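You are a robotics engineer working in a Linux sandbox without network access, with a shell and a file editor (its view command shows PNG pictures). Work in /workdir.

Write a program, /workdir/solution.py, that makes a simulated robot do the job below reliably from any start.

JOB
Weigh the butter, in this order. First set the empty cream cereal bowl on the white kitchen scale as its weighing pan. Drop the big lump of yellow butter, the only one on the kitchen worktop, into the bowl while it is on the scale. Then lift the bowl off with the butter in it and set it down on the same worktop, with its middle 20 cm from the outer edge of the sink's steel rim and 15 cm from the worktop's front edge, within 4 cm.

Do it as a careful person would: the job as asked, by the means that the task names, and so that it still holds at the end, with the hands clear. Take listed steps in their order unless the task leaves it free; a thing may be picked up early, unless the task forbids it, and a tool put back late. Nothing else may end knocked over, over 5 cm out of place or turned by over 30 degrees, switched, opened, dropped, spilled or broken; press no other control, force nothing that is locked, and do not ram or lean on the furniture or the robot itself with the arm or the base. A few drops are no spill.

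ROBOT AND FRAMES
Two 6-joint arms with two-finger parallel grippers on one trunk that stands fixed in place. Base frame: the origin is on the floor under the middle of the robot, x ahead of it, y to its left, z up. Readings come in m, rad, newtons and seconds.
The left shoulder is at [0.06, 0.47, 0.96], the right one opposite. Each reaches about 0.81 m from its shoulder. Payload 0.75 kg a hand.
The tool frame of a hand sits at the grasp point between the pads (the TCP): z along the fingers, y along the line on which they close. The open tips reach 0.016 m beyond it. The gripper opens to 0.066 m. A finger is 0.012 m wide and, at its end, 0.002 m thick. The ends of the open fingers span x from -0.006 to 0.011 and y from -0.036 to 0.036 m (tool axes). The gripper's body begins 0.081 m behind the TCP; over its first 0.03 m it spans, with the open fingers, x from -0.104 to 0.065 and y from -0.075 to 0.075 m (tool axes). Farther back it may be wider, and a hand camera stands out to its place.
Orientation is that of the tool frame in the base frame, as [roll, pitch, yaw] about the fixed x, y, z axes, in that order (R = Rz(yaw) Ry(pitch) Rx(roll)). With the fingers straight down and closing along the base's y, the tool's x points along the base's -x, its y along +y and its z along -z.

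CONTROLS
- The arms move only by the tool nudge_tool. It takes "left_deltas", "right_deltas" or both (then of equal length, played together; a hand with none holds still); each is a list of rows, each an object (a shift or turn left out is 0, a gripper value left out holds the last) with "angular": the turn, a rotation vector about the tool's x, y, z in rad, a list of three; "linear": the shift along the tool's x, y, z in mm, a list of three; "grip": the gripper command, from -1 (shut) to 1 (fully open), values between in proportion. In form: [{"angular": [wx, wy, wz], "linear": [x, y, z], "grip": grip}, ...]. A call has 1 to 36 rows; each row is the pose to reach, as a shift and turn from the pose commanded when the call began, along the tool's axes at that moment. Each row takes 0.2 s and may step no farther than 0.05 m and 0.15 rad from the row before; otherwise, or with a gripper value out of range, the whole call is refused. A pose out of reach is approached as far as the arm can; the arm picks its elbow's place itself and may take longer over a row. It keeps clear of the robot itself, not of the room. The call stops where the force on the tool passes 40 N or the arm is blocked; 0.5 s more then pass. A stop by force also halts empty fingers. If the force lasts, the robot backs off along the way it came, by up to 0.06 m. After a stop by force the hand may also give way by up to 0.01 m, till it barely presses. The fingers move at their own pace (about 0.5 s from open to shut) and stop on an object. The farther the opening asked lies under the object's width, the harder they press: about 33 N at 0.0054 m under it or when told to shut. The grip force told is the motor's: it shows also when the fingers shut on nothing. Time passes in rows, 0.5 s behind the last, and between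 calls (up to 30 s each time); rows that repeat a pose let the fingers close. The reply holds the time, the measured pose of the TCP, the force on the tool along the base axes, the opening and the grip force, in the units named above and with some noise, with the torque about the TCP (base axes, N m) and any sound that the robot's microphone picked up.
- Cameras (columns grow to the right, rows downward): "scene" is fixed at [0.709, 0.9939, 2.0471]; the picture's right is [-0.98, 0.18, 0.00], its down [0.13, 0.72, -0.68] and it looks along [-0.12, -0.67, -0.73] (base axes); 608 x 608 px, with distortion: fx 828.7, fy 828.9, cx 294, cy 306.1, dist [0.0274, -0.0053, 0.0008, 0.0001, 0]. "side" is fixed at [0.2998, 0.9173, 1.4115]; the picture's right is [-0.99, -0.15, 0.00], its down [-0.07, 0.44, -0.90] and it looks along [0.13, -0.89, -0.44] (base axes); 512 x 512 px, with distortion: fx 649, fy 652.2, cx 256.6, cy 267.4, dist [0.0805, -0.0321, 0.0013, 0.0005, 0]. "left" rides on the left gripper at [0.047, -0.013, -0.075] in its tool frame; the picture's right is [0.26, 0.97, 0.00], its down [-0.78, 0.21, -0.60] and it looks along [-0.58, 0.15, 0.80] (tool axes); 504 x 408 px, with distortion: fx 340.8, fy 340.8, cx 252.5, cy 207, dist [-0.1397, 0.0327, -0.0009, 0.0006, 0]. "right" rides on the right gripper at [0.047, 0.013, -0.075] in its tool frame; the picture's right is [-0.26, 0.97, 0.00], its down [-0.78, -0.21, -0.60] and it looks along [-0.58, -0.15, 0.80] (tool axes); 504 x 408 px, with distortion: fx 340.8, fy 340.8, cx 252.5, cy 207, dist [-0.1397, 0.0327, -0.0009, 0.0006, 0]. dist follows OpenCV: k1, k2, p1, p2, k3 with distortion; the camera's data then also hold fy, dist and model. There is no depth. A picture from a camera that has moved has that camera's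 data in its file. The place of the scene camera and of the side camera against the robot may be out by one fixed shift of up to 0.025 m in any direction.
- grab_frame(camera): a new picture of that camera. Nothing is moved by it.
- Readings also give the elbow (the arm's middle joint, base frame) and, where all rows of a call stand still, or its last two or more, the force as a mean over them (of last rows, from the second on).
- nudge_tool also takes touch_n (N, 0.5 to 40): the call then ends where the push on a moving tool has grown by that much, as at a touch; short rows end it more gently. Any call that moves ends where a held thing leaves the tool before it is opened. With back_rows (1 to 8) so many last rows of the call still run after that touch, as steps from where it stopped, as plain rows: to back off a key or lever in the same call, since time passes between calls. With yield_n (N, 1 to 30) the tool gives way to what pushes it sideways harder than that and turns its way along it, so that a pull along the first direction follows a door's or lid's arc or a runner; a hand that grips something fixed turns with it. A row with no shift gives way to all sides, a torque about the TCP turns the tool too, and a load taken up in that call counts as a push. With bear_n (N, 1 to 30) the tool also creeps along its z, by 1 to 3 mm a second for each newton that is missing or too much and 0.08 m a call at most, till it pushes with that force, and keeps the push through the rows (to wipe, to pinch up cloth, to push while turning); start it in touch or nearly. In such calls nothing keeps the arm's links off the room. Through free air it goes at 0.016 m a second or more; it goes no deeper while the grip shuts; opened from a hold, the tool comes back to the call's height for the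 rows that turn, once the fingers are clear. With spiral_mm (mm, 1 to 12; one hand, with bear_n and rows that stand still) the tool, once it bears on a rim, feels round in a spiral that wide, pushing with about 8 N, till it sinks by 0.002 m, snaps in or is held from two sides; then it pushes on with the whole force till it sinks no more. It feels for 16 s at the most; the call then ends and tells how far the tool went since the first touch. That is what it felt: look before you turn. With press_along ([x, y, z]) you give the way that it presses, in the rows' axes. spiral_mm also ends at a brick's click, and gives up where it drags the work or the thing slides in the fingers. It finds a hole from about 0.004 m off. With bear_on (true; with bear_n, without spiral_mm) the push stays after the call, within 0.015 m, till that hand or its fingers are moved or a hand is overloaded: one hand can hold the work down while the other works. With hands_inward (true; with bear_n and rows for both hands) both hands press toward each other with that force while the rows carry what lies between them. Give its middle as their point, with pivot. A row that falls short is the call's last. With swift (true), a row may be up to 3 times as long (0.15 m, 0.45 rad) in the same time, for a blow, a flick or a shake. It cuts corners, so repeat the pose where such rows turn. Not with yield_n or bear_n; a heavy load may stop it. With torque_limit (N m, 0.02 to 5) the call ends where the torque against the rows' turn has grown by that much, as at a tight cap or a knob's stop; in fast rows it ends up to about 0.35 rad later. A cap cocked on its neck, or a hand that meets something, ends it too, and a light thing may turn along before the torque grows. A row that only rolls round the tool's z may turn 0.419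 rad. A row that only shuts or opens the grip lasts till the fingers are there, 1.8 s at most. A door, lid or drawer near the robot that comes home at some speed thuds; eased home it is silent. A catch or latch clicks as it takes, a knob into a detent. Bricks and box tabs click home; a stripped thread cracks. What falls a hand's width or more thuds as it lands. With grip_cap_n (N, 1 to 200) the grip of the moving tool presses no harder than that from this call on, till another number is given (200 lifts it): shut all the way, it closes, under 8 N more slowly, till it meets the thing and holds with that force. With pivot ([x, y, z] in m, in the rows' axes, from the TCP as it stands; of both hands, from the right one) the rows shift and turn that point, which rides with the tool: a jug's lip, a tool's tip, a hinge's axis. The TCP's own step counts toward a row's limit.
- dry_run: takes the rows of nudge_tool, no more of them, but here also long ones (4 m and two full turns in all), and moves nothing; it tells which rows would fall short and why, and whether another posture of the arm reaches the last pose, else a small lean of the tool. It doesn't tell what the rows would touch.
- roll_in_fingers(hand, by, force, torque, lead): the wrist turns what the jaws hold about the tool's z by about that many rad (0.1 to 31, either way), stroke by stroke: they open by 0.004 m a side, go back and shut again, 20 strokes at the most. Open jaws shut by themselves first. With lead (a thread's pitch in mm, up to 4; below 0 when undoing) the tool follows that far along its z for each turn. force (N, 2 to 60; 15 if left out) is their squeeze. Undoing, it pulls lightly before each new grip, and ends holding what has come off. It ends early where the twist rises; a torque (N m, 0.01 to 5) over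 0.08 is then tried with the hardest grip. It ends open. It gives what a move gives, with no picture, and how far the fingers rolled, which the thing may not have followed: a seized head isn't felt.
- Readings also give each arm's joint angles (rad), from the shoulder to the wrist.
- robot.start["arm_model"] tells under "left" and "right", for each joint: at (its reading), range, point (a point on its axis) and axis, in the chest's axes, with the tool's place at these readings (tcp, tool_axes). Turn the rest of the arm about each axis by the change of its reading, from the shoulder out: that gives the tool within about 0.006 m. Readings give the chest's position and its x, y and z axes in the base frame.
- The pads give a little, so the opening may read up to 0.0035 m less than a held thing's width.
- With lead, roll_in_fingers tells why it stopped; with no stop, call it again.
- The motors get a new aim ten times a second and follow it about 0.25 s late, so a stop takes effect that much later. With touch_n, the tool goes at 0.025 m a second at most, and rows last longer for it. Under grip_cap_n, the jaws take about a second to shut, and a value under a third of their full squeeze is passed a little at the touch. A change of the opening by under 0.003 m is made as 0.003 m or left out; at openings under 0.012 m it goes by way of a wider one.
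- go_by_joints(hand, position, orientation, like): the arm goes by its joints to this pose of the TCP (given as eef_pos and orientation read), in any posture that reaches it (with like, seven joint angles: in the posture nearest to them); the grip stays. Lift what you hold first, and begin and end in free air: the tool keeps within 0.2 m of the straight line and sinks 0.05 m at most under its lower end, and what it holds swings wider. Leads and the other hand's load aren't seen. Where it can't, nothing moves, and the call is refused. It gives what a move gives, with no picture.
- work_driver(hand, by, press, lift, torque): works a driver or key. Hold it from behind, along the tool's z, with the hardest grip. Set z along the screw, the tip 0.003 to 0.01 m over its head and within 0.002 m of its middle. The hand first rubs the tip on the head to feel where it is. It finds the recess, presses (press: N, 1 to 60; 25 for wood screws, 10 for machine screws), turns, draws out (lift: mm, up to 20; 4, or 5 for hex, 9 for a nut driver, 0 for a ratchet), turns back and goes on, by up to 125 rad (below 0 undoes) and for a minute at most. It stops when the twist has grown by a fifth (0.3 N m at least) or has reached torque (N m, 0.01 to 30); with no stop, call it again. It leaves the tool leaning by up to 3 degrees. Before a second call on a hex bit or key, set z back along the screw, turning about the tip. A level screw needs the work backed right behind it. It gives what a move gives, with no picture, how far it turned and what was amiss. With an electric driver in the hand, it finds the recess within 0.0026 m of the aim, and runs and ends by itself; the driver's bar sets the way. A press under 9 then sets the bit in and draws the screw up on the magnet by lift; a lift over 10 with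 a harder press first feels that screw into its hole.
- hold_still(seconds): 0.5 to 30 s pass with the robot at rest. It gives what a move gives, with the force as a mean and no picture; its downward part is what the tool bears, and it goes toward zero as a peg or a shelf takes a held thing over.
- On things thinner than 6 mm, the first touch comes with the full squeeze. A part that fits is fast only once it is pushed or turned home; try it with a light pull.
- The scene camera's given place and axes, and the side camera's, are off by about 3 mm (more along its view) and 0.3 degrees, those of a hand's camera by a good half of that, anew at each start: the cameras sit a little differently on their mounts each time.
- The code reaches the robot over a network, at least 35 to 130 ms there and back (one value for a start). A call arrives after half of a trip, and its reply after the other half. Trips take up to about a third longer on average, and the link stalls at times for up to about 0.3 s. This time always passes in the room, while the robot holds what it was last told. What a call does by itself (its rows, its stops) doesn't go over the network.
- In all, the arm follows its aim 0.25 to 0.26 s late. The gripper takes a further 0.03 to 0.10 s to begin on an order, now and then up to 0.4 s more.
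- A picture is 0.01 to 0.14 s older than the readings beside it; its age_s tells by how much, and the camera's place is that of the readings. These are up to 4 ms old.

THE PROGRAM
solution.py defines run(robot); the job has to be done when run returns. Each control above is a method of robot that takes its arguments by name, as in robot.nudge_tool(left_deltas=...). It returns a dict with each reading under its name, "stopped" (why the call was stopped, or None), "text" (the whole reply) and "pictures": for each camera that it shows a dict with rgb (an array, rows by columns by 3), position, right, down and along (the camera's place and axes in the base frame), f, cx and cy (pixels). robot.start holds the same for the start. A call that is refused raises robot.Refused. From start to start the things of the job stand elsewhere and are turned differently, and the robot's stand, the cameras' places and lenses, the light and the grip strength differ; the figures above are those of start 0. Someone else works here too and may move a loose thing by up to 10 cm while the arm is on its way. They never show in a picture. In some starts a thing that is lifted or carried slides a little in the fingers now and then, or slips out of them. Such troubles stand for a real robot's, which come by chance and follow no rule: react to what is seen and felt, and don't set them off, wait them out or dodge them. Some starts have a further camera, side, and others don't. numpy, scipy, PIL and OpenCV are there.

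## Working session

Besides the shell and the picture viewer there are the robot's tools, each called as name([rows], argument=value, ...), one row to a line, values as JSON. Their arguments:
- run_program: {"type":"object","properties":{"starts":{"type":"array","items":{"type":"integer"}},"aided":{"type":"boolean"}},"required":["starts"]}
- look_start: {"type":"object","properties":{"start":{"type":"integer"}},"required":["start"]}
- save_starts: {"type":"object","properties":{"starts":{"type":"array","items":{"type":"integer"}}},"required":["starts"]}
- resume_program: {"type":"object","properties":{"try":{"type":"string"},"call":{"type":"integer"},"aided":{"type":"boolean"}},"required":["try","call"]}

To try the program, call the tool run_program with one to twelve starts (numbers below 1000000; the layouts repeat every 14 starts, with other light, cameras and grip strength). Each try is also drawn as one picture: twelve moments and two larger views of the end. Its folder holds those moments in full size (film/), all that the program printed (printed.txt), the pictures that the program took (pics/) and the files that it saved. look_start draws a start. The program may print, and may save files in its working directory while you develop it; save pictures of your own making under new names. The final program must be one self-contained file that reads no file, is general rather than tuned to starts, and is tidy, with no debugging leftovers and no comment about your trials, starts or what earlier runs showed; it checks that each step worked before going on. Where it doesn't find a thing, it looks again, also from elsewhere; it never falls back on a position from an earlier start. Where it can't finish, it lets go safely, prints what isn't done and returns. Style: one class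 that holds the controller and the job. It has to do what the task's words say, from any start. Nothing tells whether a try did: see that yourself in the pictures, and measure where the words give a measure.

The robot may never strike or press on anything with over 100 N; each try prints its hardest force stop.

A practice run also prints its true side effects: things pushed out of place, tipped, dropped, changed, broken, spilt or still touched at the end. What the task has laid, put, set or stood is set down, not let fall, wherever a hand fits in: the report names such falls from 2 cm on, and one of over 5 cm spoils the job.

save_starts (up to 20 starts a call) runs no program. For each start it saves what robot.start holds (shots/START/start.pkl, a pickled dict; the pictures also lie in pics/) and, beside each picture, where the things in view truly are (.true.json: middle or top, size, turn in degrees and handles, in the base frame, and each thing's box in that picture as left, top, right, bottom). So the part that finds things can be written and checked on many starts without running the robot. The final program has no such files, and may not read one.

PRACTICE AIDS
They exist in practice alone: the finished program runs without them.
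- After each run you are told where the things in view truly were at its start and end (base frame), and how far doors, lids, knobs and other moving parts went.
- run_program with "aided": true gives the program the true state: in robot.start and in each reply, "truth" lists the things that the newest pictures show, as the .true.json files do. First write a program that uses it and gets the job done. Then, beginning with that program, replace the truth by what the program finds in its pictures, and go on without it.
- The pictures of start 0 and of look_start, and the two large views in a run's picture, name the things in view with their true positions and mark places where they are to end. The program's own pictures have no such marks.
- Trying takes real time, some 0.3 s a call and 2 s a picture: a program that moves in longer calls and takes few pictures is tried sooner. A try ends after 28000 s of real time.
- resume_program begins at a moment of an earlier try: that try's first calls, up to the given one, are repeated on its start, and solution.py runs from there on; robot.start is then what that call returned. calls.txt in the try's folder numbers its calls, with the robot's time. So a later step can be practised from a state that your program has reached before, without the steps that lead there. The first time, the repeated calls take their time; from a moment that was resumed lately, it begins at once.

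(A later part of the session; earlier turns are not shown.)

```bash
cd /workdir && wc -l solution.py && cmp solution.py sol_v4.py && echo same && grep -nE "truth|open\(|imwrite|pickle|np\.load|FAULT|dbg|DEBUG" solution.py; python3 -c "import ast;ast.parse(open('solution.py').read());print('ok')"; grep -nE "^class |^def " solution.py
```

```text
980 solution.py
same
ok
76:def unit(vectors):
80:def capped(vector, length):
84:def apart(a, b):
89:def at_height(point, z):
93:def turned(rotation_vector):
97:def turn_between(frame, other):
102:def yaw_of(rotation):
106:def tool_frame(heading, lean=0.0, roll=0.0):
113:def circle(radius, z, count=72):
118:def resample(loop, count):
125:def silhouette(cloud, eye, count):
136:def scale_outline():
141:def butter_cloud(tip):
155:def bowl_contours(eye):
170:def scale_contours(eye):
174:def butter_contours(cloud):
178:def level_at(scale, point):
184:def perches(scale):
193:def make_view(picture, fixed):
213:def project(view, points):
223:def sample(image, pixels, border=cv2.BORDER_REPLICATE):
230:def is_clear(view, pixels):
234:def changed(record, **fields):
238:def covered(view, cloud):
244:def without(view, cloud):
249:def levelled(fit, yaw=None):
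260:def plan_view(view, z):
267:def peaks(score, count, spacing, near=None, within=MOST_MOVED):
277:def outline_matches(view, z, outlines):
297:def edge_strength(view, profiles, look):
315:def match_contour(view, points, look, window):
335:def fit_model(view, contours, position, yaw, level, reach):
381:def placed(fit, points):
385:def colours(fit, points):
391:def contrast(fit, inner, outer):
396:def best_fit(fits, support, shown, looks_right):
404:def bowl_fits(view, scale, like, count, within):
424:def find_bowl(view, scale, before=None):
440:def find_scale(view, before=None, within=MOST_MOVED):
461:def yellow_spots(view, z, near, within=MOST_MOVED):
476:def find_butter(view, scale, before=None):
493:def first_line(view, origin, outward, distances, span, darker):
516:def find_goal(view, scale):
527:def shows_butter_in(view, bowl):
534:def agreed(findings):
543:class ButterWeigher:
979:def run(robot):
```

run_program(starts=[5000,5001,5002,5003,5004,5005,5006,5007,5008,5009,5010,5011])

```text
start 5000: the program ran to its end; ended at 174 s after 130 calls; force stops 0; side effects: none; picture: runs/024_start5000/film.png
truly, at the start (base frame, m): cereal bowl middle [0.665, 0.285, 0.944], turned 148.0 degrees; kitchen scale pan top [0.518, 0.08, 0.928], turned -90.0 degrees; butter piece middle [0.558, -0.068, 0.939], turned 174.0 degrees; right kitchen unit worktop top [0.588, -0.147, 0.91], turned -90.0 degrees; cake tin middle [0.5, -0.58, 0.947], turned 90.0 degrees; tea towel middle [0.45, -0.282, 0.913], its own corners [[0.617, -0.396, 0.911], [0.615, -0.391, 0.913], [0.608, -0.392, 0.914], [0.604, -0.392, 0.916]], 26% lying open
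truly, at the end (base frame, m): cereal bowl middle [0.43, 0.286, 0.944], turned 142.0 degrees; kitchen scale pan top [0.518, 0.08, 0.928], turned -90.0 degrees; butter piece middle [0.437, 0.292, 0.935], turned 4.0 degrees; right kitchen unit worktop top [0.588, -0.147, 0.91], turned -90.0 degrees; tea towel middle [0.45, -0.282, 0.913], its own corners [[0.617, -0.396, 0.911], [0.615, -0.391, 0.913], [0.608, -0.392, 0.914], [0.604, -0.392, 0.916]], 26% lying open; cake tin middle [0.5, -0.58, 0.947], turned 90.0 degrees; sieve middle [0.72, -0.28, 0.956], turned 90.0 degrees; kitchen scale tare button middle [0.414, 0.025, 0.929], slid to -0.0 (shut 0.0, open 0.002); tap spout middle [0.75, 0.75, 1.182], turned to 0.0 degrees (shut 0.0, open 60.0)
truly, parts that move: kitchen scale tare button slides from 0 (shut) to 2 (open) mm: -0 at the start, -0 to -0 on the way, -0 at the end; oven temperature dial turns from 0 (shut) to 260 (open) degrees: 0 at the start, 0 to 0 on the way, 0 at the end; tap spout turns from 0 (shut) to 60 (open) degrees: 0 at the start, 0 to 0 on the way, 0 at the end; oven mode dial turns from 0 (shut) to 270 (open) degrees: 0 at the start, 0 to 0 on the way, 0 at the end; tap lever turns from 0 (shut) to 40 (open) degrees: -0 at the start, -0 to -0 on the way, -0 at the end
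Trouble in dropping the butter into the bowl: the butter slipped in the fingers.
Done: the bowl with the butter stands 0.4 cm from its place.

start 5001: the program ran to its end; ended at 178 s after 134 calls; force stops 0; side effects: none; picture: runs/024_start5001/film.png
truly, at the start (base frame, m): cereal bowl middle [0.703, 0.324, 0.944], turned -107.0 degrees; kitchen scale pan top [0.518, 0.08, 0.928], turned -90.0 degrees; butter piece middle [0.445, -0.071, 0.939], turned -74.0 degrees; right kitchen unit worktop top [0.588, -0.147, 0.91], turned -90.0 degrees; cake tin middle [0.5, -0.58, 0.947], turned 90.0 degrees; tea towel middle [0.45, -0.282, 0.913], its own corners [[0.617, -0.396, 0.911], [0.615, -0.391, 0.913], [0.608, -0.392, 0.914], [0.604, -0.392, 0.916]], 26% lying open; oven mode dial middle [0.265, 0.255, 0.806], turned to 0.0 degrees (shut 0.0, open 270.0); kitchen scale tare button middle [0.414, 0.025, 0.929], slid to -0.0 (shut 0.0, open 0.002); kitchen scale middle [0.5, 0.08, 0.919], turned -90.0 degrees
truly, at the end (base frame, m): cereal bowl middle [0.419, 0.284, 0.944], turned -111.0 degrees; kitchen scale pan top [0.518, 0.08, 0.928], turned -90.0 degrees; butter piece middle [0.423, 0.291, 0.947], turned 7.0 degrees; right kitchen unit worktop top [0.588, -0.147, 0.91], turned -90.0 degrees; tea towel middle [0.45, -0.282, 0.913], its own corners [[0.617, -0.396, 0.911], [0.615, -0.391, 0.913], [0.608, -0.392, 0.914], [0.604, -0.392, 0.916]], 26% lying open; cake tin middle [0.5, -0.58, 0.947], turned 90.0 degrees; sieve middle [0.72, -0.28, 0.956], turned 90.0 degrees; kitchen scale tare button middle [0.414, 0.025, 0.929], slid to -0.0 (shut 0.0, open 0.002); oven mode dial middle [0.265, 0.255, 0.806], turned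 to 0.0 degrees (shut 0.0, open 270.0)
truly, parts that move: oven mode dial turns from 0 (shut) to 270 (open) degrees: 0 at the start, 0 to 0 on the way, 0 at the end; kitchen scale tare button slides from 0 (shut) to 2 (open) mm: -0 at the start, -0 to -0 on the way, -0 at the end; oven temperature dial turns from 0 (shut) to 260 (open) degrees: 0 at the start, 0 to 0 on the way, 0 at the end
Done: the bowl with the butter stands 0.3 cm from its place.

start 5002: the program ran to its end; ended at 191 s after 143 calls; force stops 0; side effects: none; picture: runs/024_start5002/film.png
truly, at the start (base frame, m): cereal bowl middle [0.539, 0.278, 0.944], turned 26.0 degrees; kitchen scale pan top [0.518, 0.03, 0.928], turned -90.0 degrees; butter piece middle [0.339, -0.127, 0.939], turned 145.0 degrees; right kitchen unit worktop top [0.588, -0.197, 0.91], turned -90.0 degrees; tea towel middle [0.45, -0.332, 0.913], its own corners [[0.617, -0.446, 0.911], [0.615, -0.441, 0.913], [0.608, -0.442, 0.914], [0.604, -0.442, 0.916]], 26% lying open; cake tin middle [0.5, -0.63, 0.947], turned 90.0 degrees; kitchen scale middle [0.5, 0.03, 0.919], turned -90.0 degrees; kitchen scale tare button middle [0.414, -0.025, 0.929], slid to -0.0 (shut 0.0, open 0.002)
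truly, at the end (base frame, m): cereal bowl middle [0.426, 0.227, 0.944], turned 18.0 degrees; kitchen scale pan top [0.518, 0.03, 0.928], turned -90.0 degrees; butter piece middle [0.435, 0.223, 0.947], turned 130.0 degrees; right kitchen unit worktop top [0.588, -0.197, 0.91], turned -90.0 degrees; tea towel middle [0.45, -0.332, 0.913], its own corners [[0.617, -0.446, 0.911], [0.615, -0.441, 0.913], [0.608, -0.442, 0.914], [0.604, -0.442, 0.916]], 26% lying open; cake tin middle [0.5, -0.63, 0.947], turned 90.0 degrees; sieve middle [0.72, -0.33, 0.956], turned 90.0 degrees; tap spout middle [0.75, 0.7, 1.182], turned to 0.0 degrees (shut 0.0, open 60.0); kitchen scale tare button middle [0.414, -0.025, 0.929], slid to -0.0 (shut 0.0, open 0.002)
truly, parts that move: kitchen scale tare button slides from 0 (shut) to 2 (open) mm: -0 at the start, -0 to -0 on the way, -0 at the end; tap spout turns from 0 (shut) to 60 (open) degrees: 0 at the start, 0 to 0 on the way, 0 at the end; oven temperature dial turns from 0 (shut) to 260 (open) degrees: 0 at the start, 0 to 0 on the way, 0 at the end; oven door turns from 0 (shut) to 88 (open) degrees: -0 at the start, -0 to -0 on the way, -0 at the end
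Done: the bowl with the butter stands 0.1 cm from its place.

start 5003: the program ran to its end; ended at 251 s after 184 calls; force stops 1, the hardest at 40 N; side effects: none; picture: runs/024_start5003/film.png
truly, at the start (base frame, m): cereal bowl middle [0.598, 0.248, 0.944], turned -33.0 degrees; kitchen scale pan top [0.618, -0.02, 0.928], turned -90.0 degrees; butter piece middle [0.451, -0.18, 0.939], turned -102.0 degrees; right kitchen unit worktop top [0.688, -0.247, 0.91], turned -90.0 degrees; tea towel middle [0.55, -0.382, 0.913], its own corners [[0.717, -0.496, 0.911], [0.715, -0.491, 0.913], [0.708, -0.492, 0.914], [0.704, -0.492, 0.916]], 26% lying open; oven mode dial middle [0.365, 0.155, 0.806], turned to 0.0 degrees (shut 0.0, open 270.0); kitchen scale tare button middle [0.514, -0.075, 0.929], slid to -0.0 (shut 0.0, open 0.002); cake tin middle [0.6, -0.68, 0.947], turned 90.0 degrees; kitchen scale middle [0.6, -0.02, 0.919], turned -90.0 degrees
truly, at the end (base frame, m): cereal bowl middle [0.527, 0.182, 0.944], turned -40.0 degrees; kitchen scale pan top [0.618, -0.019, 0.928], turned -90.0 degrees; butter piece middle [0.534, 0.187, 0.947], turned -60.0 degrees; right kitchen unit worktop top [0.688, -0.247, 0.91], turned -90.0 degrees; tea towel middle [0.55, -0.382, 0.913], its own corners [[0.717, -0.496, 0.911], [0.715, -0.491, 0.913], [0.708, -0.492, 0.914], [0.704, -0.492, 0.916]], 26% lying open; cake tin middle [0.6, -0.68, 0.947], turned 90.0 degrees; sieve middle [0.82, -0.38, 0.956], turned 90.0 degrees; tap spout middle [0.85, 0.65, 1.182], turned to 0.0 degrees (shut 0.0, open 60.0); kitchen scale tare button middle [0.514, -0.074, 0.929], slid to -0.0 (shut 0.0, open 0.002)
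truly, parts that move: oven mode dial turns from 0 (shut) to 270 (open) degrees: 0 at the start, 0 to 0 on the way, 0 at the end; kitchen scale tare button slides from 0 (shut) to 2 (open) mm: -0 at the start, -0 to -0 on the way, -0 at the end; oven temperature dial turns from 0 (shut) to 260 (open) degrees: 0 at the start, 0 to 0 on the way, 0 at the end; tap spout turns from 0 (shut) to 60 (open) degrees: 0 at the start, 0 to 0 on the way, 0 at the end
Trouble in dropping the butter into the bowl: the butter was lost from the hand's view.
Trouble in dropping the butter into the bowl: the butter slipped in the fingers.
Done: the bowl with the butter stands 0.3 cm from its place.

start 5004: the program ran to its end; ended at 176 s after 134 calls; force stops 0; side effects: none; picture: runs/024_start5004/film.png
truly, at the start (base frame, m): cereal bowl middle [0.537, 0.16, 0.944], turned 95.0 degrees; kitchen scale pan top [0.568, -0.02, 0.928], turned -90.0 degrees; butter piece middle [0.376, -0.153, 0.939], turned 55.0 degrees; right kitchen unit worktop top [0.638, -0.247, 0.91], turned -90.0 degrees; tea towel middle [0.5, -0.382, 0.913], its own corners [[0.667, -0.496, 0.911], [0.665, -0.491, 0.913], [0.658, -0.492, 0.914], [0.654, -0.492, 0.916]], 26% lying open; cake tin middle [0.55, -0.68, 0.947], turned 90.0 degrees
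truly, at the end (base frame, m): cereal bowl middle [0.479, 0.186, 0.944], turned 92.0 degrees; kitchen scale pan top [0.568, -0.02, 0.928], turned -90.0 degrees; butter piece middle [0.488, 0.189, 0.947], turned -28.0 degrees; right kitchen unit worktop top [0.638, -0.247, 0.91], turned -90.0 degrees; tea towel middle [0.5, -0.382, 0.913], its own corners [[0.667, -0.496, 0.911], [0.665, -0.491, 0.913], [0.658, -0.492, 0.914], [0.654, -0.492, 0.916]], 26% lying open; cake tin middle [0.55, -0.68, 0.947], turned 90.0 degrees; sieve middle [0.77, -0.38, 0.956], turned 90.0 degrees; tap spout middle [0.8, 0.65, 1.182], turned to 0.0 degrees (shut 0.0, open 60.0); kitchen scale tare button middle [0.464, -0.075, 0.929], slid to -0.0 (shut 0.0, open 0.002)
truly, parts that move: kitchen scale tare button slides from 0 (shut) to 2 (open) mm: -0 at the start, -0 to -0 on the way, -0 at the end; tap spout turns from 0 (shut) to 60 (open) degrees: 0 at the start, 0 to 0 on the way, 0 at the end; oven door turns from 0 (shut) to 88 (open) degrees: -0 at the start, -0 to -0 on the way, -0 at the end
Done: the bowl with the butter stands 0.2 cm from its place.

start 5005: the program ran to its end; ended at 193 s after 141 calls; force stops 0; side effects: none; picture: runs/024_start5005/film.png
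truly, at the start (base frame, m): cereal bowl middle [0.538, 0.226, 0.944], turned -178.0 degrees; kitchen scale pan top [0.518, -0.07, 0.928], turned -90.0 degrees; butter piece middle [0.293, -0.221, 0.939], turned 179.0 degrees; right kitchen unit worktop top [0.588, -0.297, 0.91], turned -90.0 degrees; kitchen scale tare button middle [0.414, -0.125, 0.929], slid to -0.0 (shut 0.0, open 0.002); kitchen scale middle [0.5, -0.07, 0.919], turned -90.0 degrees; oven mode dial middle [0.265, 0.105, 0.806], turned to 0.0 degrees (shut 0.0, open 270.0); oven temperature dial middle [0.265, -0.235, 0.806], turned to 0.0 degrees (shut 0.0, open 260.0)
truly, at the end (base frame, m): cereal bowl middle [0.431, 0.132, 0.944], turned 173.0 degrees; kitchen scale pan top [0.518, -0.07, 0.928], turned -90.0 degrees; butter piece middle [0.434, 0.141, 0.947], turned 155.0 degrees; right kitchen unit worktop top [0.588, -0.297, 0.91], turned -90.0 degrees; tea towel middle [0.45, -0.432, 0.913], its own corners [[0.617, -0.546, 0.911], [0.615, -0.541, 0.913], [0.609, -0.542, 0.914], [0.604, -0.542, 0.916]], 26% lying open; cake tin middle [0.5, -0.73, 0.947], turned 90.0 degrees; sieve middle [0.72, -0.43, 0.956], turned 90.0 degrees; tap spout middle [0.75, 0.6, 1.182], turned to 0.0 degrees (shut 0.0, open 60.0); kitchen scale tare button middle [0.414, -0.125, 0.929], slid to -0.0 (shut 0.0, open 0.002)
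truly, parts that move: kitchen scale tare button slides from 0 (shut) to 2 (open) mm: -0 at the start, -0 to -0 on the way, -0 at the end; oven mode dial turns from 0 (shut) to 270 (open) degrees: 0 at the start, 0 to 0 on the way, 0 at the end; oven temperature dial turns from 0 (shut) to 260 (open) degrees: 0 at the start, 0 to 0 on the way, 0 at the end; tap spout turns from 0 (shut) to 60 (open) degrees: 0 at the start, 0 to 0 on the way, 0 at the end; oven door turns from 0 (shut) to 88 (open) degrees: -0 at the start, -0 to -0 on the way, -0 at the end
Done: the bowl with the butter stands 0.8 cm from its place.

start 5006: the program ran to its end; ended at 166 s after 129 calls; force stops 0; side effects: none; picture: runs/024_start5006/film.png
truly, at the start (base frame, m): cereal bowl middle [0.567, 0.136, 0.944], turned 85.0 degrees; kitchen scale pan top [0.518, -0.07, 0.928], turned -90.0 degrees; butter piece middle [0.361, -0.231, 0.939], turned 105.0 degrees; right kitchen unit worktop top [0.588, -0.297, 0.91], turned -90.0 degrees; kitchen scale tare button middle [0.414, -0.125, 0.929], slid to -0.0 (shut 0.0, open 0.002); kitchen scale middle [0.5, -0.07, 0.919], turned -90.0 degrees; oven temperature dial middle [0.265, -0.235, 0.806], turned to 0.0 degrees (shut 0.0, open 260.0); oven mode dial middle [0.265, 0.105, 0.806], turned to 0.0 degrees (shut 0.0, open 270.0)
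truly, at the end (base frame, m): cereal bowl middle [0.435, 0.13, 0.944], turned 77.0 degrees; kitchen scale pan top [0.518, -0.07, 0.928], turned -90.0 degrees; butter piece middle [0.437, 0.136, 0.947], turned 124.0 degrees; right kitchen unit worktop top [0.588, -0.297, 0.91], turned -90.0 degrees; tea towel middle [0.45, -0.432, 0.913], its own corners [[0.617, -0.546, 0.911], [0.615, -0.541, 0.913], [0.609, -0.542, 0.914], [0.604, -0.542, 0.916]], 26% lying open; cake tin middle [0.5, -0.73, 0.947], turned 90.0 degrees; sieve middle [0.72, -0.43, 0.956], turned 90.0 degrees; tap spout middle [0.75, 0.6, 1.182], turned to 0.0 degrees (shut 0.0, open 60.0); kitchen scale tare button middle [0.414, -0.125, 0.929], slid to -0.0 (shut 0.0, open 0.002)
truly, parts that move: kitchen scale tare button slides from 0 (shut) to 2 (open) mm: -0 at the start, -0 to -0 on the way, -0 at the end; oven temperature dial turns from 0 (shut) to 260 (open) degrees: 0 at the start, 0 to 0 on the way, 0 at the end; oven mode dial turns from 0 (shut) to 270 (open) degrees: 0 at the start, 0 to 0 on the way, 0 at the end; tap spout turns from 0 (shut) to 60 (open) degrees: 0 at the start, 0 to 0 on the way, 0 at the end
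Done: the bowl with the butter stands 0.6 cm from its place.

start 5007: the program ran to its end; ended at 177 s after 135 calls; force stops 0; side effects: none; picture: runs/024_start5007/film.png
truly, at the start (base frame, m): cereal bowl middle [0.706, 0.324, 0.944], turned -89.0 degrees; kitchen scale pan top [0.568, 0.03, 0.928], turned -90.0 degrees; butter piece middle [0.42, -0.182, 0.939], turned -3.0 degrees; right kitchen unit worktop top [0.638, -0.197, 0.91], turned -90.0 degrees; tea towel middle [0.5, -0.332, 0.913], its own corners [[0.667, -0.446, 0.911], [0.665, -0.441, 0.913], [0.658, -0.442, 0.914], [0.654, -0.442, 0.916]], 26% lying open; cake tin middle [0.55, -0.63, 0.947], turned 90.0 degrees
truly, at the end (base frame, m): cereal bowl middle [0.481, 0.236, 0.944], turned -97.0 degrees; kitchen scale pan top [0.568, 0.03, 0.928], turned -90.0 degrees; butter piece middle [0.471, 0.235, 0.935], turned -28.0 degrees; right kitchen unit worktop top [0.638, -0.197, 0.91], turned -90.0 degrees; tea towel middle [0.5, -0.332, 0.913], its own corners [[0.667, -0.446, 0.911], [0.665, -0.441, 0.913], [0.658, -0.442, 0.914], [0.654, -0.442, 0.916]], 26% lying open; cake tin middle [0.55, -0.63, 0.947], turned 90.0 degrees; sieve middle [0.77, -0.33, 0.956], turned 90.0 degrees; tap spout middle [0.8, 0.7, 1.182], turned to 0.0 degrees (shut 0.0, open 60.0); kitchen scale tare button middle [0.464, -0.025, 0.929], slid to -0.0 (shut 0.0, open 0.002)
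truly, parts that move: kitchen scale tare button slides from 0 (shut) to 2 (open) mm: -0 at the start, -0 to -0 on the way, -0 at the end; tap spout turns from 0 (shut) to 60 (open) degrees: 0 at the start, 0 to 0 on the way, 0 at the end; oven mode dial turns from 0 (shut) to 270 (open) degrees: 0 at the start, 0 to 0 on the way, 0 at the end; oven temperature dial turns from 0 (shut) to 260 (open) degrees: 0 at the start, 0 to 0 on the way, 0 at the end
Done: the bowl with the butter stands 0.7 cm from its place.

start 5008: the program ran to its end; ended at 175 s after 130 calls; force stops 0; side effects: none; picture: runs/024_start5008/film.png
truly, at the start (base frame, m): cereal bowl middle [0.638, 0.139, 0.944], turned -96.0 degrees; kitchen scale pan top [0.518, -0.12, 0.928], turned -90.0 degrees; butter piece middle [0.528, -0.314, 0.939], turned -71.0 degrees; right kitchen unit worktop top [0.588, -0.347, 0.91], turned -90.0 degrees; kitchen scale tare button middle [0.414, -0.175, 0.929], slid to -0.0 (shut 0.0, open 0.002); kitchen scale middle [0.5, -0.12, 0.919], turned -90.0 degrees; oven temperature dial middle [0.265, -0.285, 0.806], turned to 0.0 degrees (shut 0.0, open 260.0)
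truly, at the end (base frame, m): cereal bowl middle [0.431, 0.082, 0.944], turned -110.0 degrees; kitchen scale pan top [0.518, -0.12, 0.928], turned -90.0 degrees; butter piece middle [0.431, 0.091, 0.947], turned -44.0 degrees; right kitchen unit worktop top [0.588, -0.347, 0.91], turned -90.0 degrees; tea towel middle [0.45, -0.482, 0.913], its own corners [[0.617, -0.596, 0.911], [0.615, -0.591, 0.913], [0.609, -0.592, 0.914], [0.604, -0.592, 0.916]], 26% lying open; cake tin middle [0.5, -0.78, 0.947], turned 90.0 degrees; sieve middle [0.72, -0.48, 0.956], turned 90.0 degrees; tap spout middle [0.75, 0.55, 1.182], turned to 0.0 degrees (shut 0.0, open 60.0); kitchen scale tare button middle [0.414, -0.175, 0.929], slid to -0.0 (shut 0.0, open 0.002)
truly, parts that move: kitchen scale tare button slides from 0 (shut) to 2 (open) mm: -0 at the start, -0 to -0 on the way, -0 at the end; oven temperature dial turns from 0 (shut) to 260 (open) degrees: 0 at the start, 0 to 0 on the way, 0 at the end; tap spout turns from 0 (shut) to 60 (open) degrees: 0 at the start, 0 to 0 on the way, 0 at the end; tap lever turns from 0 (shut) to 40 (open) degrees: -0 at the start, -0 to -0 on the way, -0 at the end
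Done: the bowl with the butter stands 0.4 cm from its place.

start 5009: the program ran to its end; ended at 172 s after 135 calls; force stops 0; side effects: none; picture: runs/024_start5009/film.png
truly, at the start (base frame, m): cereal bowl middle [0.712, 0.254, 0.944], turned -83.0 degrees; kitchen scale pan top [0.518, 0.08, 0.928], turned -90.0 degrees; butter piece middle [0.333, -0.039, 0.939], turned 160.0 degrees; right kitchen unit worktop top [0.588, -0.147, 0.91], turned -90.0 degrees; cake tin middle [0.5, -0.58, 0.947], turned 90.0 degrees; tea towel middle [0.45, -0.282, 0.913], its own corners [[0.617, -0.396, 0.911], [0.615, -0.391, 0.913], [0.608, -0.392, 0.914], [0.604, -0.392, 0.916]], 26% lying open; oven mode dial middle [0.265, 0.255, 0.806], turned to 0.0 degrees (shut 0.0, open 270.0); kitchen scale tare button middle [0.414, 0.025, 0.929], slid to -0.0 (shut 0.0, open 0.002); kitchen scale middle [0.5, 0.08, 0.919], turned -90.0 degrees
truly, at the end (base frame, m): cereal bowl middle [0.427, 0.28, 0.944], turned -91.0 degrees; kitchen scale pan top [0.518, 0.08, 0.928], turned -90.0 degrees; butter piece middle [0.426, 0.255, 0.951], turned 161.0 degrees; right kitchen unit worktop top [0.588, -0.147, 0.91], turned -90.0 degrees; tea towel middle [0.45, -0.282, 0.913], its own corners [[0.617, -0.396, 0.911], [0.615, -0.391, 0.913], [0.608, -0.392, 0.914], [0.604, -0.392, 0.916]], 26% lying open; cake tin middle [0.5, -0.58, 0.947], turned 90.0 degrees; sieve middle [0.72, -0.28, 0.956], turned 90.0 degrees; tap spout middle [0.75, 0.75, 1.182], turned to 0.0 degrees (shut 0.0, open 60.0); kitchen scale tare button middle [0.414, 0.025, 0.929], slid to -0.0 (shut 0.0, open 0.002)
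truly, parts that move: oven mode dial turns from 0 (shut) to 270 (open) degrees: 0 at the start, 0 to 0 on the way, 0 at the end; kitchen scale tare button slides from 0 (shut) to 2 (open) mm: -0 at the start, -0 to -0 on the way, -0 at the end; oven temperature dial turns from 0 (shut) to 260 (open) degrees: 0 at the start, 0 to 0 on the way, 0 at the end; tap spout turns from 0 (shut) to 60 (open) degrees: 0 at the start, 0 to 0 on the way, 0 at the end; oven door turns from 0 (shut) to 88 (open) degrees: -0 at the start, -0 to -0 on the way, -0 at the end
Done: the bowl with the butter stands 0.2 cm from its place.

start 5010: the program ran to its end; ended at 173 s after 134 calls; force stops 0; side effects: none; picture: runs/024_start5010/film.png
truly, at the start (base frame, m): cereal bowl middle [0.54, 0.223, 0.944], turned 177.0 degrees; kitchen scale pan top [0.518, -0.02, 0.928], turned -90.0 degrees; butter piece middle [0.374, -0.208, 0.939], turned -71.0 degrees; right kitchen unit worktop top [0.588, -0.247, 0.91], turned -90.0 degrees; tea towel middle [0.45, -0.382, 0.913], its own corners [[0.617, -0.496, 0.911], [0.615, -0.491, 0.913], [0.608, -0.492, 0.914], [0.604, -0.492, 0.916]], 26% lying open; oven mode dial middle [0.265, 0.155, 0.806], turned to 0.0 degrees (shut 0.0, open 270.0); cake tin middle [0.5, -0.68, 0.947], turned 90.0 degrees; kitchen scale tare button middle [0.414, -0.075, 0.929], slid to -0.0 (shut 0.0, open 0.002); kitchen scale middle [0.5, -0.02, 0.919], turned -90.0 degrees
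truly, at the end (base frame, m): cereal bowl middle [0.431, 0.187, 0.944], turned -179.0 degrees; kitchen scale pan top [0.518, -0.02, 0.928], turned -90.0 degrees; butter piece middle [0.435, 0.194, 0.947], turned -42.0 degrees; right kitchen unit worktop top [0.588, -0.247, 0.91], turned -90.0 degrees; tea towel middle [0.45, -0.382, 0.913], its own corners [[0.617, -0.496, 0.911], [0.615, -0.491, 0.913], [0.608, -0.492, 0.914], [0.604, -0.492, 0.916]], 26% lying open; cake tin middle [0.5, -0.68, 0.947], turned 90.0 degrees; sieve middle [0.72, -0.38, 0.956], turned 90.0 degrees; kitchen scale tare button middle [0.414, -0.075, 0.929], slid to -0.0 (shut 0.0, open 0.002)
truly, parts that move: oven mode dial turns from 0 (shut) to 270 (open) degrees: 0 at the start, 0 to 0 on the way, 0 at the end; kitchen scale tare button slides from 0 (shut) to 2 (open) mm: -0 at the start, -0 to -0 on the way, -0 at the end; oven temperature dial turns from 0 (shut) to 260 (open) degrees: 0 at the start, 0 to 0 on the way, 0 at the end
Done: the bowl with the butter stands 0.6 cm from its place.

start 5011: the program ran to its end; ended at 177 s after 135 calls; force stops 0; side effects: none; picture: runs/024_start5011/film.png
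truly, at the start (base frame, m): cereal bowl middle [0.508, 0.228, 0.944], turned -146.0 degrees; kitchen scale pan top [0.518, -0.02, 0.928], turned -90.0 degrees; butter piece middle [0.334, -0.174, 0.939], turned -11.0 degrees; right kitchen unit worktop top [0.588, -0.247, 0.91], turned -90.0 degrees; tea towel middle [0.45, -0.382, 0.913], its own corners [[0.617, -0.496, 0.911], [0.615, -0.491, 0.913], [0.608, -0.492, 0.914], [0.604, -0.492, 0.916]], 26% lying open; oven mode dial middle [0.265, 0.155, 0.806], turned to 0.0 degrees (shut 0.0, open 270.0); cake tin middle [0.5, -0.68, 0.947], turned 90.0 degrees; kitchen scale tare button middle [0.414, -0.075, 0.929], slid to -0.0 (shut 0.0, open 0.002); kitchen scale middle [0.5, -0.02, 0.919], turned -90.0 degrees
truly, at the end (base frame, m): cereal bowl middle [0.431, 0.184, 0.944], turned -151.0 degrees; kitchen scale pan top [0.518, -0.02, 0.928], turned -90.0 degrees; butter piece middle [0.437, 0.184, 0.947], turned -40.0 degrees; right kitchen unit worktop top [0.588, -0.247, 0.91], turned -90.0 degrees; tea towel middle [0.45, -0.382, 0.913], its own corners [[0.617, -0.496, 0.911], [0.615, -0.491, 0.913], [0.608, -0.492, 0.914], [0.604, -0.492, 0.916]], 26% lying open; cake tin middle [0.5, -0.68, 0.947], turned 90.0 degrees; sieve middle [0.72, -0.38, 0.956], turned 90.0 degrees; tap spout middle [0.75, 0.65, 1.182], turned to 0.0 degrees (shut 0.0, open 60.0); kitchen scale tare button middle [0.414, -0.075, 0.929], slid to -0.0 (shut 0.0, open 0.002)
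truly, parts that move: oven mode dial turns from 0 (shut) to 270 (open) degrees: 0 at the start, 0 to 0 on the way, 0 at the end; kitchen scale tare button slides from 0 (shut) to 2 (open) mm: -0 at the start, -0 to -0 on the way, -0 at the end; oven temperature dial turns from 0 (shut) to 260 (open) degrees: 0 at the start, 0 to 0 on the way, 0 at the end; tap spout turns from 0 (shut) to 60 (open) degrees: 0 at the start, 0 to 0 on the way, 0 at the end; oven door turns from 0 (shut) to 88 (open) degrees: -0 at the start, -0 to -0 on the way, -0 at the end
Done: the bowl with the butter stands 0.5 cm from its place.
```

View /workdir/runs/024_start5003/film.png

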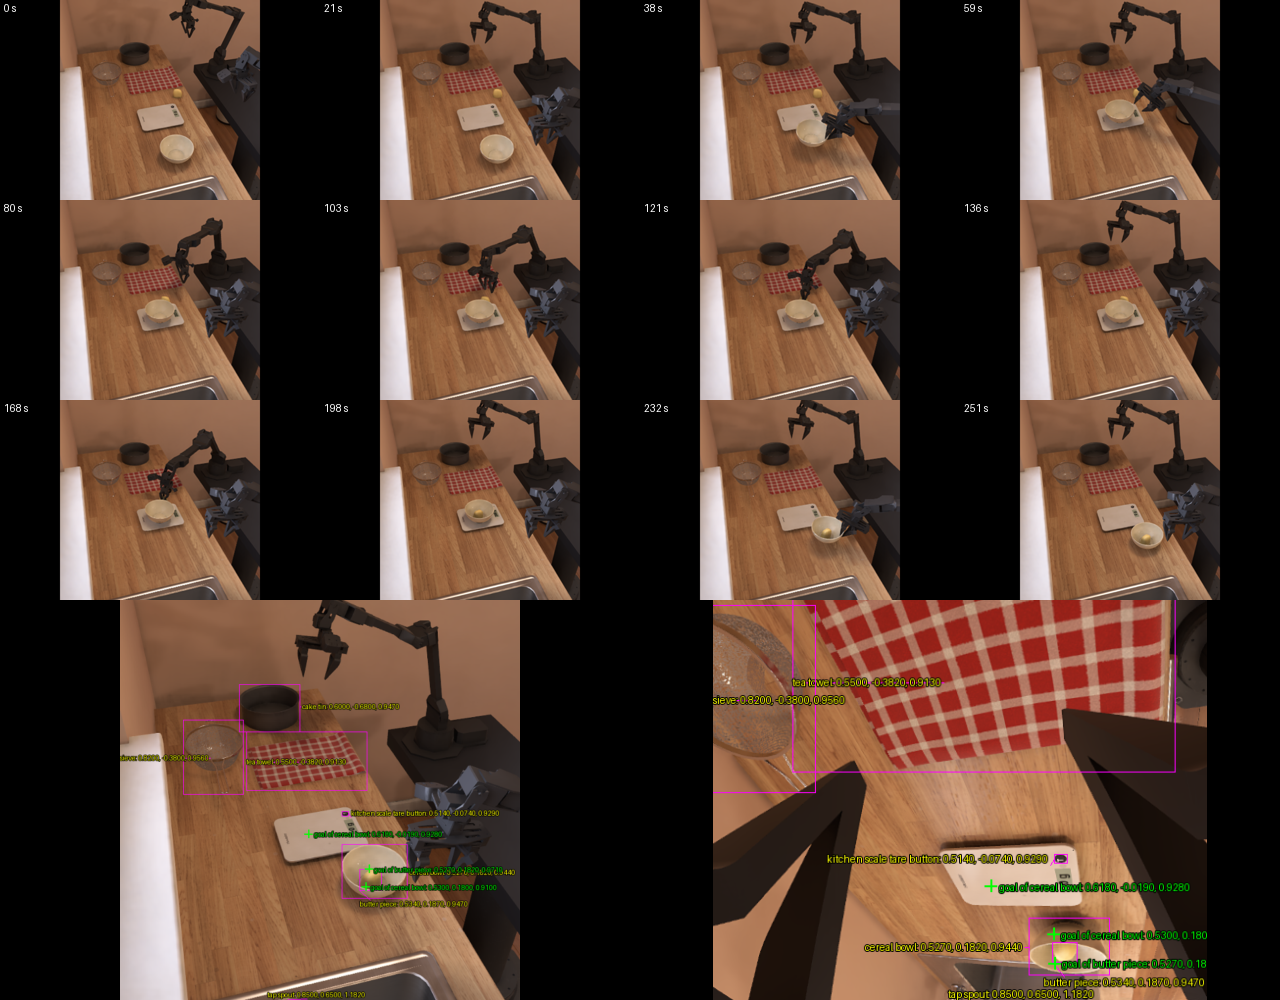

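```bash
cd /workdir && ls runs/024_start5003 runs/024_start5003/film; grep -n -i -E "stop|force" runs/024_start5003/calls.txt | head -20; cut -c1-170 runs/024_start5003/calls.txt | sed -n 40,135p
```

```text
runs/024_start5003:
calls.txt
film
film.png
pics
printed.txt
solution.py

runs/024_start5003/film:
00_0s.png
01_21s.png
02_38s.png
03_59s.png
04_80s.png
05_103s.png
06_121s.png
07_136s.png
08_168s.png
09_198s.png
10_232s.png
11_251s.png
40 55.6 s nudge_tool
41 56.5 s nudge_tool
42 57.5 s nudge_tool
43 58.5 s nudge_tool
44 59.5 s nudge_tool
45 62.2 s nudge_tool
46 63.2 s nudge_tool
47 63.2 s grab_frame
48 63.3 s grab_frame
49 63.4 s grab_frame
50 63.5 s grab_frame
51 75.2 s nudge_tool
52 75.2 s grab_frame
53 77.3 s nudge_tool
54 77.3 s grab_frame
55 79.3 s nudge_tool
56 80.2 s nudge_tool
57 81.4 s nudge_tool
58 84.9 s nudge_tool
59 85.0 s grab_frame
60 85.1 s grab_frame
61 85.1 s grab_frame
62 85.2 s grab_frame
63 97.2 s nudge_tool
64 97.3 s grab_frame
65 100.2 s nudge_tool
66 100.2 s grab_frame
67 102.9 s nudge_tool
68 103.0 s grab_frame
69 106.2 s nudge_tool
70 106.4 s grab_frame
71 108.4 s nudge_tool
72 109.4 s nudge_tool
73 110.3 s nudge_tool
74 114.5 s nudge_tool
75 116.2 s nudge_tool
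76 117.2 s nudge_tool
77 118.2 s nudge_tool
78 119.1 s nudge_tool
79 120.1 s nudge_tool
80 121.1 s nudge_tool
81 122.5 s nudge_tool
82 123.5 s nudge_tool
83 125.1 s nudge_tool
84 126.0 s nudge_tool
85 127.0 s nudge_tool
86 128.0 s nudge_tool
87 129.0 s nudge_tool
88 130.2 s nudge_tool
89 131.2 s nudge_tool
90 135.4 s nudge_tool
91 136.3 s nudge_tool
92 136.4 s grab_frame
93 136.4 s grab_frame
94 136.5 s grab_frame
95 136.6 s grab_frame
96 148.7 s nudge_tool
97 148.8 s grab_frame
98 151.4 s nudge_tool
99 151.4 s grab_frame
100 153.6 s nudge_tool
101 154.6 s nudge_tool
102 154.6 s grab_frame
103 156.5 s nudge_tool
104 156.6 s grab_frame
105 158.6 s nudge_tool
106 159.7 s nudge_tool
107 160.7 s nudge_tool
108 160.8 s grab_frame
109 163.2 s nudge_tool
110 164.2 s nudge_tool
111 167.8 s nudge_tool
112 169.1 s nudge_tool
113 170.1 s nudge_tool
114 174.9 s nudge_tool
115 176.8 s nudge_tool
116 178.6 s nudge_tool
117 180.2 s nudge_tool
118 181.9 s nudge_tool
119 182.0 s grab_frame
120 182.1 s grab_frame
121 182.1 s grab_frame
122 184.4 s nudge_tool
123 185.8 s nudge_tool
124 186.9 s nudge_tool
125 188.3 s nudge_tool
126 189.6 s nudge_tool
127 190.5 s nudge_tool
128 191.5 s nudge_tool
129 192.4 s nudge_tool
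130 193.6 s nudge_tool
131 196.6 s nudge_tool
132 197.5 s nudge_tool
133 197.6 s grab_frame
134 197.7 s grab_frame
135 197.7 s grab_frame
```

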